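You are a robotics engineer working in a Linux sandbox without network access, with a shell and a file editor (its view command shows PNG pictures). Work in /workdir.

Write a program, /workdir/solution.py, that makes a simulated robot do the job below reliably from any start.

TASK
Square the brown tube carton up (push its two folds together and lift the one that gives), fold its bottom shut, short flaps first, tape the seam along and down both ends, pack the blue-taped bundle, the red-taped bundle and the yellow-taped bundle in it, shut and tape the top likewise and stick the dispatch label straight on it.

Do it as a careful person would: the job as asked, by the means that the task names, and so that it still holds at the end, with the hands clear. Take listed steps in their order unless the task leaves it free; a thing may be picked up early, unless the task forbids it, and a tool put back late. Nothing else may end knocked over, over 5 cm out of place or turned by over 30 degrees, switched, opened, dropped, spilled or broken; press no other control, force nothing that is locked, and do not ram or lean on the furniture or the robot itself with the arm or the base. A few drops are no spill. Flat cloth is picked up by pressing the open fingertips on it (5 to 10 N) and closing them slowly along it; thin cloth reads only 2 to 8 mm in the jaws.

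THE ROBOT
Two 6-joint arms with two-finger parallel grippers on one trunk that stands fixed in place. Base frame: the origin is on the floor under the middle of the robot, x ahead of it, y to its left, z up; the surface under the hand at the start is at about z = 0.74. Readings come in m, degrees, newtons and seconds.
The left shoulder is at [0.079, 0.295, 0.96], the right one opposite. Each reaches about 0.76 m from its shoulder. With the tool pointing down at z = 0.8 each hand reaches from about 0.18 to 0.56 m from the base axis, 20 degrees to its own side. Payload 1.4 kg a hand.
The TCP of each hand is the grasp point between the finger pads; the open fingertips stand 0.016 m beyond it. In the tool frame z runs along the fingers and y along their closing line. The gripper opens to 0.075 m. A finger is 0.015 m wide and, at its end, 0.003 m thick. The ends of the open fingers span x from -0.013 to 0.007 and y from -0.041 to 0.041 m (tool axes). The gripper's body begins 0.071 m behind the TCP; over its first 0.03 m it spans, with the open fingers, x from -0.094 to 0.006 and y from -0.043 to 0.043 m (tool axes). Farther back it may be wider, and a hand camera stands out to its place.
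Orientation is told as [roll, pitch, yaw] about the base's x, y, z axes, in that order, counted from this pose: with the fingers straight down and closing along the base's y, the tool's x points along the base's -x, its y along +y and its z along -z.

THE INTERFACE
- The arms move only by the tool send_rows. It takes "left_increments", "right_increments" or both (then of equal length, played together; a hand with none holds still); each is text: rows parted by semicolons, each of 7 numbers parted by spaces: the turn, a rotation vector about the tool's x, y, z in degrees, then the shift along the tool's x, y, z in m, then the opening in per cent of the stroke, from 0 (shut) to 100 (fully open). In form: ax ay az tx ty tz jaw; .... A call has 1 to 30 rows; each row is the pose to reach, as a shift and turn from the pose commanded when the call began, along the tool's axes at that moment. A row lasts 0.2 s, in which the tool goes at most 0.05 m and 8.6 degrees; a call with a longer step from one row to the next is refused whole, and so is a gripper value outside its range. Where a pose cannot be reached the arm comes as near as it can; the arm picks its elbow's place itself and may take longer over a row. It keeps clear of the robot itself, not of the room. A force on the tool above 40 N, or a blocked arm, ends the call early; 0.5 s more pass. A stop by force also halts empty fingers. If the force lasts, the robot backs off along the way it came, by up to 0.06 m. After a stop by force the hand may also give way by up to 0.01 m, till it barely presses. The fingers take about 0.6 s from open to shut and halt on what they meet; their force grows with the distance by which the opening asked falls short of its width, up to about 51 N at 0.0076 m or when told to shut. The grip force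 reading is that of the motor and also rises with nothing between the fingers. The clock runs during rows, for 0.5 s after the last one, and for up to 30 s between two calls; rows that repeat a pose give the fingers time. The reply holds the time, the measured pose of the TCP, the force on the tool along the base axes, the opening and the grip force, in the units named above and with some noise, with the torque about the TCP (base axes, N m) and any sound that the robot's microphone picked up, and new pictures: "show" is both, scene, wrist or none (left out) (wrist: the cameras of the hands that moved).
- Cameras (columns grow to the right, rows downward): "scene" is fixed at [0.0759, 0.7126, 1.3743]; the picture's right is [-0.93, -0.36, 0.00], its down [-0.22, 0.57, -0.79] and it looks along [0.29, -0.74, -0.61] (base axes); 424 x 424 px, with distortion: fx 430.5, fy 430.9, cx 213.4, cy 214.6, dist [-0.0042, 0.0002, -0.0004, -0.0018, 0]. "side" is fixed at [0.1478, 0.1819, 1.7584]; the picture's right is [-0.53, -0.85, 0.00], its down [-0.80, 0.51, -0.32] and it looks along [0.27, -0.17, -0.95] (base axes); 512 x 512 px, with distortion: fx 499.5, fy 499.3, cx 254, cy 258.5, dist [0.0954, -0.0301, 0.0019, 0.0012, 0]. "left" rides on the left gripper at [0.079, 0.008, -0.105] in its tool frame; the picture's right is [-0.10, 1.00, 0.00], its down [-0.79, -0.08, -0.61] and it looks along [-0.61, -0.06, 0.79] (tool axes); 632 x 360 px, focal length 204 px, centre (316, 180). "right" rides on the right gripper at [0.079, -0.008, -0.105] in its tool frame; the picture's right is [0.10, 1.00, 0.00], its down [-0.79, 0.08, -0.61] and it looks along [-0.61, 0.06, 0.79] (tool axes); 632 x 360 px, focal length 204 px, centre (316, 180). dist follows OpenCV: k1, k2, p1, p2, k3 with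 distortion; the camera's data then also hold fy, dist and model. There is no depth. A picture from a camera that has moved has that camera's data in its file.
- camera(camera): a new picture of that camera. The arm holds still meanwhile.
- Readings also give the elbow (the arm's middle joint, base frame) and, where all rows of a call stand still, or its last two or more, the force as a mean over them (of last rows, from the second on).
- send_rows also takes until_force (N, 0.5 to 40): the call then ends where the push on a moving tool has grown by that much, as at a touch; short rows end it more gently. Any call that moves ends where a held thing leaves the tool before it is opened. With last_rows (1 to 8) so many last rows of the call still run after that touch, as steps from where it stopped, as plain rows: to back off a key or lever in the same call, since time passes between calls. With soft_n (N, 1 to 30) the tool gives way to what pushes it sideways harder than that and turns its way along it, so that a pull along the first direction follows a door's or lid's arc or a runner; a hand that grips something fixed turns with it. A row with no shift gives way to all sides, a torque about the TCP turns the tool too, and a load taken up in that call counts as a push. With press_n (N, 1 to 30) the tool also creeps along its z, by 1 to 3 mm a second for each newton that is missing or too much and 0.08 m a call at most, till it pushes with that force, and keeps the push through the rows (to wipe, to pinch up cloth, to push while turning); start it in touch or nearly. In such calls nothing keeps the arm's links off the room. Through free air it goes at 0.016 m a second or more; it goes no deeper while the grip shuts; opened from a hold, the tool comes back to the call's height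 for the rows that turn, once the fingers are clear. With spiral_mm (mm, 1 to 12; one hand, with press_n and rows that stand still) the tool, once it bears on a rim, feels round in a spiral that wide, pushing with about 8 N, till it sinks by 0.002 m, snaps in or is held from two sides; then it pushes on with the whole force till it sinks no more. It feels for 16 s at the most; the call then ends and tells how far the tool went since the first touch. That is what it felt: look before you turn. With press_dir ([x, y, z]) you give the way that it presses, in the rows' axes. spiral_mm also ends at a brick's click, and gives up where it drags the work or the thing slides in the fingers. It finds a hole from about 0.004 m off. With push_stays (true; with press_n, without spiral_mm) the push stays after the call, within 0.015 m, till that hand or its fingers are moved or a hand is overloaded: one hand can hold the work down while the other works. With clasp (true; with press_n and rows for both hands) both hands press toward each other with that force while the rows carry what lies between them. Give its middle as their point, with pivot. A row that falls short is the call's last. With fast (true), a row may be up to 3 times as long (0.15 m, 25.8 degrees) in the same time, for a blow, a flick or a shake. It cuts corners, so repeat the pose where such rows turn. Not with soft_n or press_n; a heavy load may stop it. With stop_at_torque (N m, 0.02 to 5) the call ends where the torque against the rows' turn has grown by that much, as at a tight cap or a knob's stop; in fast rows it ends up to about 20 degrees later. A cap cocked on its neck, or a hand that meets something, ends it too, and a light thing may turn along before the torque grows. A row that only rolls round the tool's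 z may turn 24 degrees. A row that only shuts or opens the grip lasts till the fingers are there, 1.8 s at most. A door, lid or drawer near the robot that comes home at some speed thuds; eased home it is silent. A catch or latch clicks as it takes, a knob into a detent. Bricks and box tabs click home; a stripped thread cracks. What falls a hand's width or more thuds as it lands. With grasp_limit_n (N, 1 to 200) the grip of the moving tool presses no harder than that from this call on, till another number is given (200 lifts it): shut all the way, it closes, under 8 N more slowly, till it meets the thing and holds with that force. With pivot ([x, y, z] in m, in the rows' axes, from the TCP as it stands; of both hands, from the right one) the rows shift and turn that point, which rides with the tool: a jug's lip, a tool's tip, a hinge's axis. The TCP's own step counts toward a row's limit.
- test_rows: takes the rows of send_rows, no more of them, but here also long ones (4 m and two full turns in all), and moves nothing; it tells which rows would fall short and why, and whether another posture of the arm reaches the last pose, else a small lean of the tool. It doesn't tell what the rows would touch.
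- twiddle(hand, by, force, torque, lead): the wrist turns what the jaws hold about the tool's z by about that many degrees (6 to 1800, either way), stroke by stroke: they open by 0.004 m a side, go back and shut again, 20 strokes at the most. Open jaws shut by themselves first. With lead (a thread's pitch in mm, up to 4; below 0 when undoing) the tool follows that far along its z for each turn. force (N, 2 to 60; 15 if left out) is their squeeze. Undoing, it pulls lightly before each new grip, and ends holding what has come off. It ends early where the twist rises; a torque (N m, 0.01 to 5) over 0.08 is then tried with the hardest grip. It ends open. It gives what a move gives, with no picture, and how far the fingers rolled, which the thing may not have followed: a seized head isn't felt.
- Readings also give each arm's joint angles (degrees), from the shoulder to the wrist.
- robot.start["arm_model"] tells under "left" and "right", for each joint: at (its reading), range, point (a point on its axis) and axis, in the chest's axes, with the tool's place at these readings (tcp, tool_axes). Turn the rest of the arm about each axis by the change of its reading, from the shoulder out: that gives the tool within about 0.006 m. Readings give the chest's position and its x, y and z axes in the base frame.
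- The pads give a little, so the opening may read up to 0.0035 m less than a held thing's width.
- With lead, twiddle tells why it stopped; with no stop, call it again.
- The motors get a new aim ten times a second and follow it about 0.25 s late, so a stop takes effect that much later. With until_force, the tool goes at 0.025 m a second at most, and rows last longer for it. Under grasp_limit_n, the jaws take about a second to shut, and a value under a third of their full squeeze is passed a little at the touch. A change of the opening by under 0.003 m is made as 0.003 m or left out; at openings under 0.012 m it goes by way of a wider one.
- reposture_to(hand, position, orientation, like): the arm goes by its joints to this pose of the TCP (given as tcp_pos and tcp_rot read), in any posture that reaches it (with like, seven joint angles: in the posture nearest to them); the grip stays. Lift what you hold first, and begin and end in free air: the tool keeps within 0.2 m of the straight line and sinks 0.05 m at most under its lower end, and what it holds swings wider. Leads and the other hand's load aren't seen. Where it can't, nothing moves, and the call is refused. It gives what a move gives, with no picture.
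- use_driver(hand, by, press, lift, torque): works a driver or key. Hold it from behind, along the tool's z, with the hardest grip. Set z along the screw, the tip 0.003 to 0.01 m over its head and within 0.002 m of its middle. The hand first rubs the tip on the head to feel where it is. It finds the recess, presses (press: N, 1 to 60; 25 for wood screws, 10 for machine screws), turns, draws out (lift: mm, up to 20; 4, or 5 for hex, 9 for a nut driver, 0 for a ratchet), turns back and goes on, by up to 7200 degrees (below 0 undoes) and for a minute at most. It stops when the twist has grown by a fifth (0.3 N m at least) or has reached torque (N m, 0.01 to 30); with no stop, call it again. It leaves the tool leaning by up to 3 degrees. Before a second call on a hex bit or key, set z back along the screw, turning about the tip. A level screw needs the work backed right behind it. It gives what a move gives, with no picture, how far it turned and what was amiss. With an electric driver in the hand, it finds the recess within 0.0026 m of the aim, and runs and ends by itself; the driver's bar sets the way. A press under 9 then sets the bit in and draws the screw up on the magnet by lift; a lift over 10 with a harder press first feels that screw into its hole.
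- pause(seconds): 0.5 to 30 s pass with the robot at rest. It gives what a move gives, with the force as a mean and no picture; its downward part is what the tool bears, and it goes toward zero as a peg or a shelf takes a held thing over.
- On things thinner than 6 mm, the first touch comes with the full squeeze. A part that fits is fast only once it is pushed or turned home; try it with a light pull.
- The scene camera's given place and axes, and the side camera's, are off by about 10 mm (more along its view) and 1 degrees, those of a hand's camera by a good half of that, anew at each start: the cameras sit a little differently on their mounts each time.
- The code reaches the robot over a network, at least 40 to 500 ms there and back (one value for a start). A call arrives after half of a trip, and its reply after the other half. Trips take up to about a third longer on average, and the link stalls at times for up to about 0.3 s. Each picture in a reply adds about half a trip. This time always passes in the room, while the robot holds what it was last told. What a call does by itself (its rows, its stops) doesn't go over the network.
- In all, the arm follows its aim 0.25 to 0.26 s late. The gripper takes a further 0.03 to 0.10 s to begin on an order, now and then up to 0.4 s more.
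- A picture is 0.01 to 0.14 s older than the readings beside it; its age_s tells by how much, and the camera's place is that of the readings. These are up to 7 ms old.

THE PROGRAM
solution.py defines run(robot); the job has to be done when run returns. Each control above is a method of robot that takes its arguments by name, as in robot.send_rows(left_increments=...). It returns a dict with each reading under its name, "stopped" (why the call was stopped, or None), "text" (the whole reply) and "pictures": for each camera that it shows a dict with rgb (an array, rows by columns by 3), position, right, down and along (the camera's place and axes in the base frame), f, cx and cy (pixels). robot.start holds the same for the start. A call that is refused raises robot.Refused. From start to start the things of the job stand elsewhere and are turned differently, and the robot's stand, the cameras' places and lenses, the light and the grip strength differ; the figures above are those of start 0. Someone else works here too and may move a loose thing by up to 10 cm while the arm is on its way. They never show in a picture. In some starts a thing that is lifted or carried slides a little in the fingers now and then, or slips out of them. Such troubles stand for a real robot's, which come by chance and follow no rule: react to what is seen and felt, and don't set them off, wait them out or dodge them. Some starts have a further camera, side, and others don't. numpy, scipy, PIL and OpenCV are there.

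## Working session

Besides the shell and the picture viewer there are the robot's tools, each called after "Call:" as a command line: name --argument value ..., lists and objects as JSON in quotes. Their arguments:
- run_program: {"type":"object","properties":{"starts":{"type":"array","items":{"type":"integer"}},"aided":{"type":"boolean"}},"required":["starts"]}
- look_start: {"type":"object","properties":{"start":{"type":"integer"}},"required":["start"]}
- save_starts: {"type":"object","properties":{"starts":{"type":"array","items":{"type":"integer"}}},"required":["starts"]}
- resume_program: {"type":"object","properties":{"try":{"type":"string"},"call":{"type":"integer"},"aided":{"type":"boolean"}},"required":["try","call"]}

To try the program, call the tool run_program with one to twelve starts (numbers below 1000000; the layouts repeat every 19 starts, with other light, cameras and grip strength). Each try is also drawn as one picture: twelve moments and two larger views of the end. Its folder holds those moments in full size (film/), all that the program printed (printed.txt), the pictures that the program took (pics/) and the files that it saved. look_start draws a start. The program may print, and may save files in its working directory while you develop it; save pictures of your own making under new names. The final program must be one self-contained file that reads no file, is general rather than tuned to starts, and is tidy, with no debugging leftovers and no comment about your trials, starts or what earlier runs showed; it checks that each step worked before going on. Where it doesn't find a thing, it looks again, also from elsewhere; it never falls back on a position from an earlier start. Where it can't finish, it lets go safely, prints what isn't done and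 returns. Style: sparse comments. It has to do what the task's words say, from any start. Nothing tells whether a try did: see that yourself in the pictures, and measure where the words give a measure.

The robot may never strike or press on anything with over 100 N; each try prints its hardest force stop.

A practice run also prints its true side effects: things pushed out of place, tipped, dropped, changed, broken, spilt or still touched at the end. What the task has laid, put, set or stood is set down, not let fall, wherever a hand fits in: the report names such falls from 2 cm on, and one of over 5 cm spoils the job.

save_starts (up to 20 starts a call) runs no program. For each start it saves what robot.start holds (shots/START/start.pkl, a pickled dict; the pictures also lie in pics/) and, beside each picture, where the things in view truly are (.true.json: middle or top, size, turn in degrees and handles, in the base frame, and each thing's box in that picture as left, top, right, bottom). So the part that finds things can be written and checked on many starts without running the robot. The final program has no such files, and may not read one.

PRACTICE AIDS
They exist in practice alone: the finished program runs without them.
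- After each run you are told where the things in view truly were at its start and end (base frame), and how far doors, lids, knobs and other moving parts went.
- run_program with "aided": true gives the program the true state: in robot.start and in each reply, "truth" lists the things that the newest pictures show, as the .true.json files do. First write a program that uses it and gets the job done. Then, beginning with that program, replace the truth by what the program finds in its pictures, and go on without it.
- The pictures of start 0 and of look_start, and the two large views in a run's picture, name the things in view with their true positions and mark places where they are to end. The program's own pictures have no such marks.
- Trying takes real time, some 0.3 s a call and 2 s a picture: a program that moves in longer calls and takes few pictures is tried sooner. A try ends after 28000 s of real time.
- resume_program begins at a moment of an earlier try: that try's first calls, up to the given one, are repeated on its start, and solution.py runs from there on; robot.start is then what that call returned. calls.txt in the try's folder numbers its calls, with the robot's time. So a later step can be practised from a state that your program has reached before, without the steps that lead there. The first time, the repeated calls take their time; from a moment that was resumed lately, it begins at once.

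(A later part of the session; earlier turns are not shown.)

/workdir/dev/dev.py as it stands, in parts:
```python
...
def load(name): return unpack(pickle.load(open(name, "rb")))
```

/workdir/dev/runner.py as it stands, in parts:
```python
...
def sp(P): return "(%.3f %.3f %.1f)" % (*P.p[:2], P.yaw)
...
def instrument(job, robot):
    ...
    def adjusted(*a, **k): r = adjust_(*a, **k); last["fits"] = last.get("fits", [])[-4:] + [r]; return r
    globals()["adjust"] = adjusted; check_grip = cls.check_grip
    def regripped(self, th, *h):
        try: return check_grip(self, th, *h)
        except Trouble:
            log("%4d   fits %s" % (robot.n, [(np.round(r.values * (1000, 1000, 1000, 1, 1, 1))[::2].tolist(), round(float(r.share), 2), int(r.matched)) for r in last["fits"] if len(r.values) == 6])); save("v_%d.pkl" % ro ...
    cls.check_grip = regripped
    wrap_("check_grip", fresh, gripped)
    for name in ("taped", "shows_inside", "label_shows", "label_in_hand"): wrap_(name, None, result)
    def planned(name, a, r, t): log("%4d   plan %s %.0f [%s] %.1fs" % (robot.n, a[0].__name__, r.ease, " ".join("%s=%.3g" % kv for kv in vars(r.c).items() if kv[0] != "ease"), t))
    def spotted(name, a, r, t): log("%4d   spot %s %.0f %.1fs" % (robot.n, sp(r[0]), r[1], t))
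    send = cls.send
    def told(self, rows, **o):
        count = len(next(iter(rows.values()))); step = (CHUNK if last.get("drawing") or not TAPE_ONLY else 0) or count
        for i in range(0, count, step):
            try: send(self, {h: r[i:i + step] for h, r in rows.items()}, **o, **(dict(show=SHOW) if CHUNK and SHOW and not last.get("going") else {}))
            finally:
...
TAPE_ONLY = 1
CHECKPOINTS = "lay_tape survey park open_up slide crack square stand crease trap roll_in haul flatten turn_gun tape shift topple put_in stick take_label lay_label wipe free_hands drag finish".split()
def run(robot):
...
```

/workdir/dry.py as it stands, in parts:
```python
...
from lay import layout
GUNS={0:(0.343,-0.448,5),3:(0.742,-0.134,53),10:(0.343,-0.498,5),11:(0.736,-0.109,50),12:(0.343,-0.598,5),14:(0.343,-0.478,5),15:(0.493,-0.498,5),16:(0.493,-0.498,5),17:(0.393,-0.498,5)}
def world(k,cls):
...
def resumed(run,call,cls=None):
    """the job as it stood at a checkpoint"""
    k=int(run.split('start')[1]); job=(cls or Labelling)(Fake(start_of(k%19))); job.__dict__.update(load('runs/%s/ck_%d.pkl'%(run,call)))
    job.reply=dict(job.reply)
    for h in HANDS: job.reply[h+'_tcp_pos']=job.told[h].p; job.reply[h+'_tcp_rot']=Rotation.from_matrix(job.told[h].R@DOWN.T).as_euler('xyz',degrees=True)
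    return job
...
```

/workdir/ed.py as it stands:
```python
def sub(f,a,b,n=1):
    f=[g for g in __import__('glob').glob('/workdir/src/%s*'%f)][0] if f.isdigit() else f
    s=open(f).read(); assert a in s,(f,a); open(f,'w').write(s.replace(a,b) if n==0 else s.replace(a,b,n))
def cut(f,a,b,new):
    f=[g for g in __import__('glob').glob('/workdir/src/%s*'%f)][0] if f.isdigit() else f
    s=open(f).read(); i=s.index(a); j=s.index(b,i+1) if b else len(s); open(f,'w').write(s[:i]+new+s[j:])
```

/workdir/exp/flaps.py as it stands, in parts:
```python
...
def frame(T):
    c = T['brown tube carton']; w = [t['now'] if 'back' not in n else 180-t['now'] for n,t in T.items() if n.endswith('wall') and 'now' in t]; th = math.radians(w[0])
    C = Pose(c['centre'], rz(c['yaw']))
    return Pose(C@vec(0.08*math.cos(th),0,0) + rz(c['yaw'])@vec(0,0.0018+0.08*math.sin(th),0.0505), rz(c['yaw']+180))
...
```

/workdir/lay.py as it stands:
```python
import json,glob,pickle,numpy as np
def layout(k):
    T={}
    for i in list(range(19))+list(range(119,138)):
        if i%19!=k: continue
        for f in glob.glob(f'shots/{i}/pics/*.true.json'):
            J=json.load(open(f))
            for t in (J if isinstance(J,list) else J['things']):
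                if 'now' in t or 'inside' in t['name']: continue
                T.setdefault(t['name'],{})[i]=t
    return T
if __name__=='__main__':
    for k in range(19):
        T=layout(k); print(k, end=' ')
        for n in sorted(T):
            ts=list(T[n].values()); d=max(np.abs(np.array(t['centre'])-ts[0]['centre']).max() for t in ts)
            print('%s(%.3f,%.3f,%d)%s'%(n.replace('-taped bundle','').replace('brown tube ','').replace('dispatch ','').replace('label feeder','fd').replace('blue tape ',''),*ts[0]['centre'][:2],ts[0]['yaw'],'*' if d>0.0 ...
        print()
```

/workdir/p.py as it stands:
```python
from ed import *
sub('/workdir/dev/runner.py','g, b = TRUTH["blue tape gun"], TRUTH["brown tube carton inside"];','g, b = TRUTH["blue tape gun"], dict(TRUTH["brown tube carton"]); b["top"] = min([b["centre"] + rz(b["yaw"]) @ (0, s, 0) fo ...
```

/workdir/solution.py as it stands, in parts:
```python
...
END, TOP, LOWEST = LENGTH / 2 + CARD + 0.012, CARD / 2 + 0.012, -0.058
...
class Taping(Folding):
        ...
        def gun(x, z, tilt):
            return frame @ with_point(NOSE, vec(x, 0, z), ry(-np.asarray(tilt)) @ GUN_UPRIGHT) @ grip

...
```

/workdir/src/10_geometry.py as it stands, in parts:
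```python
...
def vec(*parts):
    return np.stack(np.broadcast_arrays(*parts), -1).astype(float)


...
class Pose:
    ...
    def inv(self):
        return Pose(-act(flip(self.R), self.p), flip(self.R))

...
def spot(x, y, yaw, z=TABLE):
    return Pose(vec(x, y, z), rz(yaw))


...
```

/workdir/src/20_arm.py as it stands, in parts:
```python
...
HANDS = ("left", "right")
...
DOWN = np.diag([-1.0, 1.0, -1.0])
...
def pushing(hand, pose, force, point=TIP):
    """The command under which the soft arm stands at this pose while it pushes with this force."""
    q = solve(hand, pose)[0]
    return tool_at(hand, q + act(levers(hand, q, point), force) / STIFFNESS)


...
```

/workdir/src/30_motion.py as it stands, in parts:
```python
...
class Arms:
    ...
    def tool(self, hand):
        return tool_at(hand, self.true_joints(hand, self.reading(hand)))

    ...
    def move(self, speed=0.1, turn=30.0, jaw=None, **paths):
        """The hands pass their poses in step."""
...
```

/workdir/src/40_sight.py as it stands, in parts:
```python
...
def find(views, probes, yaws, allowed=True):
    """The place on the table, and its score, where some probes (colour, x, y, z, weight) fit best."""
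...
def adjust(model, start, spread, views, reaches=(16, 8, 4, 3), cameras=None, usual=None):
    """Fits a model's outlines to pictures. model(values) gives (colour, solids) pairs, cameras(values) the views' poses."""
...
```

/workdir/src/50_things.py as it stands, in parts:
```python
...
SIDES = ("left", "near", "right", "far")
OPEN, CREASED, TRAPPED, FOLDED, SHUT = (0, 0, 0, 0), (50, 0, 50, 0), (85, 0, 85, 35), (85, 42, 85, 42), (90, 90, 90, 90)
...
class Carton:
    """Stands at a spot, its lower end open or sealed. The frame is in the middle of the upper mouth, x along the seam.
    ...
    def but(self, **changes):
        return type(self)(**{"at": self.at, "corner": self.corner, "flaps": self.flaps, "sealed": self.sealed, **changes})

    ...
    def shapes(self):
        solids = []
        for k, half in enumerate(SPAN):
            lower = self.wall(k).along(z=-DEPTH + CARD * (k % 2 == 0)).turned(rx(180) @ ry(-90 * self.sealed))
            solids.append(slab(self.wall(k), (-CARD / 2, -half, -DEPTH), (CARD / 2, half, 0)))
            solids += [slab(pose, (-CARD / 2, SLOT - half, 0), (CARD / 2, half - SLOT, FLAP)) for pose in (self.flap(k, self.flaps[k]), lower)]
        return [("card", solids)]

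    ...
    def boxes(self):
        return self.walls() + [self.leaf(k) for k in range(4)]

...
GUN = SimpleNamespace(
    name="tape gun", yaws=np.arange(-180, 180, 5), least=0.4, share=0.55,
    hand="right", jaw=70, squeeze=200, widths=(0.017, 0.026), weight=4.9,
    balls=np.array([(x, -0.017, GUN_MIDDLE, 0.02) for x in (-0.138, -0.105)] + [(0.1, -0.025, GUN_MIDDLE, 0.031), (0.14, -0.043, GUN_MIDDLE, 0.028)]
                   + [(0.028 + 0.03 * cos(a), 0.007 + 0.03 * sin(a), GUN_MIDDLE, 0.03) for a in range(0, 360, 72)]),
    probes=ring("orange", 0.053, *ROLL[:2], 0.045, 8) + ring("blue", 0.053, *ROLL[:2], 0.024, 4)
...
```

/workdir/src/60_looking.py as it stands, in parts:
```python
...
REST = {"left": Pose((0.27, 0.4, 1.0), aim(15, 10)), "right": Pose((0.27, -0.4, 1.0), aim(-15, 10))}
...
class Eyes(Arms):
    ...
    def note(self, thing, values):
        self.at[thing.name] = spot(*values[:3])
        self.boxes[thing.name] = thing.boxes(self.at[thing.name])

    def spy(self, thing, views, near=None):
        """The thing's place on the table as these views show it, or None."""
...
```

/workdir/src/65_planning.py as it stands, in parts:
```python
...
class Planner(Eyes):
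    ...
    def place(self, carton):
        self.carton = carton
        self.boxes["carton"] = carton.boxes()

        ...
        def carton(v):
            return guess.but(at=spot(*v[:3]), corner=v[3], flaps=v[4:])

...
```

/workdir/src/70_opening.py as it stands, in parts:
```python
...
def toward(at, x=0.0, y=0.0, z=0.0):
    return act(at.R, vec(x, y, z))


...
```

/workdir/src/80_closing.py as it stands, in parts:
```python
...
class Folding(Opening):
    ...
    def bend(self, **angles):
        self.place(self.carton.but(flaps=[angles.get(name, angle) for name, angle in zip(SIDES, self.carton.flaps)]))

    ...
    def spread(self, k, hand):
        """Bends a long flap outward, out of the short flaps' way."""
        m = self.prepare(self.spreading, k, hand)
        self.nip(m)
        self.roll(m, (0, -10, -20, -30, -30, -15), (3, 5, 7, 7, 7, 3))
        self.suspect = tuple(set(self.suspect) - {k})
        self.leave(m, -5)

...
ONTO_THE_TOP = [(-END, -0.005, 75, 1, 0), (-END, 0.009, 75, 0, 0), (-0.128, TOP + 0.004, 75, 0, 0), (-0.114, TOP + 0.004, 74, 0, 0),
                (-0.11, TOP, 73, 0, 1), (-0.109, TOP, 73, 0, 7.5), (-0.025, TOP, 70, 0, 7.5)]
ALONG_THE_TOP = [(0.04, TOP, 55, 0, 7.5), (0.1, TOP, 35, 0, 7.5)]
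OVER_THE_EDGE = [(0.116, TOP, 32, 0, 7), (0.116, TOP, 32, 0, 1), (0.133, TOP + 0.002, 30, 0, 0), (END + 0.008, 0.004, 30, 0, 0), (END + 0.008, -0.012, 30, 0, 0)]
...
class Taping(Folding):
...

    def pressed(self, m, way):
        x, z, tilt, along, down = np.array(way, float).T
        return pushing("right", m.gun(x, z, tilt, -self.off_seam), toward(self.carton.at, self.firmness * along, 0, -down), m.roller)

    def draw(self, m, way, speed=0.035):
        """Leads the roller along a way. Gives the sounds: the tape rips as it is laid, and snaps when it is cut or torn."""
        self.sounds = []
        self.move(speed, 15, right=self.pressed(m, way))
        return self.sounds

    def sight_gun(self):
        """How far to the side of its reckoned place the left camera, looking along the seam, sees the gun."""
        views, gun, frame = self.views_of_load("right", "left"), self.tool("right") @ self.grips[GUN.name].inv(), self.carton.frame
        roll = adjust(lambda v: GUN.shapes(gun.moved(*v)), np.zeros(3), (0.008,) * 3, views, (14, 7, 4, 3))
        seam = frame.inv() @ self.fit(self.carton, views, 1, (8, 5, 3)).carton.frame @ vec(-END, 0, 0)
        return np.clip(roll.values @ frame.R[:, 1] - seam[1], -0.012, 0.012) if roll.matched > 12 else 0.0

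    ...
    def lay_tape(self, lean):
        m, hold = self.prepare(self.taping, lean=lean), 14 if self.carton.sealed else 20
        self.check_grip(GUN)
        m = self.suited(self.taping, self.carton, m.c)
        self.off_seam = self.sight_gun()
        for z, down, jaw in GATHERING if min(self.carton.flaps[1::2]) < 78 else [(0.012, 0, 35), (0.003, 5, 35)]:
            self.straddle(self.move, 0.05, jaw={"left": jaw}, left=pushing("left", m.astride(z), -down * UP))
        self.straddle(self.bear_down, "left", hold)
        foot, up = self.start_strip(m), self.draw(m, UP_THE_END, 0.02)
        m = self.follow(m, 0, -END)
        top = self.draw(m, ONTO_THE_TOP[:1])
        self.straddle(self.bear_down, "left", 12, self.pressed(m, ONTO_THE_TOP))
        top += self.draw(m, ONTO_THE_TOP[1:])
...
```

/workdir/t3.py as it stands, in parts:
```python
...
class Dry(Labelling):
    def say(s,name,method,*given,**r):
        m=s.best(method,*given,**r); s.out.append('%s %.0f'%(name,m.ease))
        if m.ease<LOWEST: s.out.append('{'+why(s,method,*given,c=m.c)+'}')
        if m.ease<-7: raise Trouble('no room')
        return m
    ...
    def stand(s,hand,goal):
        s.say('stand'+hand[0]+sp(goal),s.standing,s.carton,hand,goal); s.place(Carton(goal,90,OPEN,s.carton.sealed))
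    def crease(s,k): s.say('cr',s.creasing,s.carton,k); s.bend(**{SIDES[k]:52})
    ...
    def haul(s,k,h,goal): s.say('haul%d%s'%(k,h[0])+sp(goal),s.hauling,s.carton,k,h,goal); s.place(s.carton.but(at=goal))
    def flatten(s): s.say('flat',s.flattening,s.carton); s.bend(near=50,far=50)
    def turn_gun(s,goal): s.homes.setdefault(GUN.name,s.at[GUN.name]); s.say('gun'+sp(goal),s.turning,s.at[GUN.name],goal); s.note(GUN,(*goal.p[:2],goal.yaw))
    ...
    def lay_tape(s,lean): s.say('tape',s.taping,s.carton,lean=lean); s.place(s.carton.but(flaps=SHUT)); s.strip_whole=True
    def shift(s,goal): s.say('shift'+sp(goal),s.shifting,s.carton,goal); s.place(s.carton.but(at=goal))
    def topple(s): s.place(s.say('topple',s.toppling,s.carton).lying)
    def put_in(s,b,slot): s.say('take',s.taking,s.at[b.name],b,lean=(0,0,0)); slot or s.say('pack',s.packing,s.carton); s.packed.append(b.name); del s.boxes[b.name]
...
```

```bash
cd /workdir && cat > e2.py <<'E'
from ed import *
cut('80','    def pressed(','    def sight_gun(','''    def pressed(self, m, way):
        x, z, tilt, along, down = np.array(way, float).T
        y = np.where(np.hypot(along, down) > 2, *self.trim[::-1]) - self.off_seam
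        return pushing("right", m.gun(x, z, tilt, y), toward(self.carton.at, self.firmness * along, 0, -down), m.roller)

    def draw(self, m, way, speed=0.035):
        """Leads the roller along a way, steering out its sideways error. Gives the sounds: tape rips as it is laid, and snaps when cut or torn."""
        self.sounds = []
        for step in way:
            self.move(speed, 15, right=self.pressed(m, [step]))
            error = (self.carton.frame.inv() @ self.tool("right") @ m.roller)[1] + self.off_seam
            self.trim[int(np.hypot(*step[3:]) > 2)] -= np.clip(0.6 * error, -0.006, 0.006)
        return self.sounds

''')
sub('80','self.off_seam = self.sight_gun()','self.off_seam, self.trim = self.sight_gun(), np.zeros(2)')
sub('80','(-0.109, TOP, 73, 0, 7.5), (-0.025, TOP, 70, 0, 7.5)]','(-0.105, TOP, 73, 0, 7.5), (-0.065, TOP, 72, 0, 7.5), (-0.025, TOP, 70, 0, 7.5)]')
sub('80','ALONG_THE_TOP = [(0.04, TOP, 55, 0, 7.5), (0.1, TOP, 35, 0, 7.5)]','ALONG_THE_TOP = [(0.02, TOP, 60, 0, 7.5), (0.06, TOP, 48, 0, 7.5), (0.1, TOP, 35, 0, 7.5)]')
sub('dev/runner.py','flatten turn_gun','flatten spread turn_gun')
sub('dev/runner.py','("taped", "shows_inside"','("taped", "sight_gun", "shows_inside"')
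sub('dev/runner.py','def regripped(self, th, *h):','def regripped(self, th, *h):')
sub('dry.py','3:(0.742,-0.134,53)','3:(0.772,-0.074,50)')
sub('t3.py','''    def shift(s,goal): s.say('shift'+sp(goal),s.shifting,s.carton,goal); s.place(s.carton.but(at=goal))
''','')
sub('t3.py','''    def flatten(s)''','''    def spread(s,k,h): s.say('spread%d'%k+h[0],s.spreading,s.carton,k,h); s.bend(**{SIDES[k]:-5})
    def flatten(s)''')
sub('t3.py',"s.place(Carton(goal,90,OPEN,s.carton.sealed))","s.place(Carton(goal,90,(0,0,0,5) if s.carton.sealed else (0,5,0,0),s.carton.sealed))")
E
./py e2.py; cat lib.py | head -20; cat py; cat > t5.py <<'E'
from dry import *
import subprocess
# gun search with the carton as a screen
job=resumed('123_start11',318); job.note(GUN,(0.596,-0.174,66.1))
import json
from PIL import Image
def view(f,screens):
    j=json.load(open(f[:-3]+'json')); cam=f.split('_')[-1][:-4]
    pic=dict(j,rgb=np.array(Image.open(f).convert('RGB')))
    for h in HANDS: job.reply[h+'_tcp_pos']=REST[h].p; job.reply[h+'_tcp_rot']=[0,0,0]
    if cam in HANDS:
        u,_,v=np.linalg.svd(np.column_stack([j['right'],j['down'],j['along']])); T=Pose(j['position'],u@v)@job.mount[cam].inv()
        job.reply[cam+'_tcp_pos']=T.p; job.reply[cam+'_tcp_rot']=Rotation.from_matrix(T.R@DOWN.T).as_euler('xyz',degrees=True); job.reply[cam+'_width']=0.052
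    return job.view(cam,pic,screens)
P='runs/123_start11/pics/'
for screens in ((),job.boxes['carton']):
    for fs in (('366_right','367_scene','368_side'),('370_right','371_scene','372_side'),('370_right',)):
        V=[view(P+f+'.png',screens) for f in fs]
        fit=adjust(lambda v: GUN.shapes(spot(*v)),(0.596,-0.174,66.1),(0.008,0.008,3),V,(14,7,4,3))
        print(len(screens),fs[0],fit.values.round(3),round(fit.share,2),fit.matched,fit.shares.round(2),find(V,GUN.probes,GUN.yaws),job.spy(GUN,V,vec(0.596,-0.174,0.74)))
E
./py t5.py
```

```text
import glob as _g
for _f in sorted(_g.glob('/workdir/src/*.py'))+['/workdir/dev/dev.py']: exec(compile(open(_f).read(),_f,'exec'))
class Fake:
    class Refused(Exception): pass
    def __init__(self,start): self.start=start
def start_of(n): return pickle.load(open('/workdir/shots/%d/start.pkl'%n,'rb'))
def draw(v,shapes,name='',dim=True):
    im=np.uint8(np.clip(v.rgb[...,::-1],0,255)).copy()
    if dim:
        m=cv2.resize(np.uint8(v.front<3),None,fx=4,fy=4,interpolation=cv2.INTER_NEAREST)[:im.shape[0],:im.shape[1]]
        im[:m.shape[0],:m.shape[1]][(m-cv2.erode(m,np.ones((3,3),np.uint8)))>0]=(255,0,255)
    for col,sol in shapes:
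        s=outline(v,sol)
        if len(s):
            for p in v.project(between(np.vstack(sol),s)): cv2.circle(im,tuple(np.round(p).astype(int)),1,(0,255,0),-1)
    cv2.putText(im,name,(5,15),0,0.5,(0,255,255)); return im
def sheet(ims,cols,out='/workdir/v/m.png',scale=1):
    H=max(i.shape[0] for i in ims); W=max(i.shape[1] for i in ims); ims=[np.pad(i,((0,H-i.shape[0]),(0,W-i.shape[1]),(0,0))) for i in ims]
    ims+=[ims[0]*0]*(-len(ims)%cols); cv2.imwrite(out,cv2.resize(np.vstack([np.hstack(ims[i:i+cols]) for i in range(0,len(ims),cols)]),None,fx=scale,fy=scale,interpolation=cv2.INTER_AREA))
#!/bin/bash
cd /workdir; OMP_NUM_THREADS=1 PYTHONPATH=/workdir:$PYTHONPATH exec python3 "$@"
0 366_right [ 0.594 -0.171 67.693] 0.34 118 [0.35 0.57 0.12] (array([ 0.145, -0.125, 95.   ]), np.float32(0.088234104)) None
0 370_right [ 0.597 -0.17  65.053] 0.44 145 [0.66 0.42 0.17] (array([ 0.595, -0.175, 65.   ]), np.float32(0.3673503)) None
0 370_right [ 0.597 -0.17  64.874] 0.65 93 [0.66] (array([ 0.595, -0.175, 65.   ]), np.float32(0.42115182)) [ 0.597 -0.17  64.765]
8 366_right [ 0.594 -0.171 67.655] 0.43 113 [0.34 0.57 0.67] (array([  0.42,  -0.02, -25.  ]), np.float32(0.1067538)) None
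8 370_right [ 0.597 -0.17  65.052] 0.56 139 [0.66 0.43 0.6 ] (array([ 0.595, -0.175, 65.   ]), np.float32(0.3890422)) None
8 370_right [ 0.597 -0.17  64.874] 0.65 93 [0.66] (array([ 0.595, -0.175, 65.   ]), np.float32(0.42115182)) [ 0.597 -0.17  64.765]
```

```bash
cd /workdir; ls; wc -l src/*.py
```

```text
__pycache__
col.py
crop.py
cs.py
dev
dry.py
e1.py
e2.py
ed.py
er.py
exp
feas.py
fing.py
fitk.py
gfit.py
gfit2.py
go.py
lay.py
lg
lib.py
mk.sh
mont.py
old
ov.py
p.py
pc.py
pics
plan.py
py
reg.py
rg
rs.py
runs
shots
sm.py
solution.py
src
start0
study.py
study2.py
sv.py
t.py
t0.py
t1.py
t2.py
t3.py
t4.py
t5.py
tl
tl.py
tp.py
v
   197 src/10_geometry.py
   174 src/20_arm.py
   179 src/30_motion.py
   221 src/40_sight.py
   138 src/50_things.py
   229 src/60_looking.py
   320 src/65_planning.py
   268 src/70_opening.py
   421 src/80_closing.py
   245 src/90_packing.py
    16 src/95_run.py
  2408 total
```

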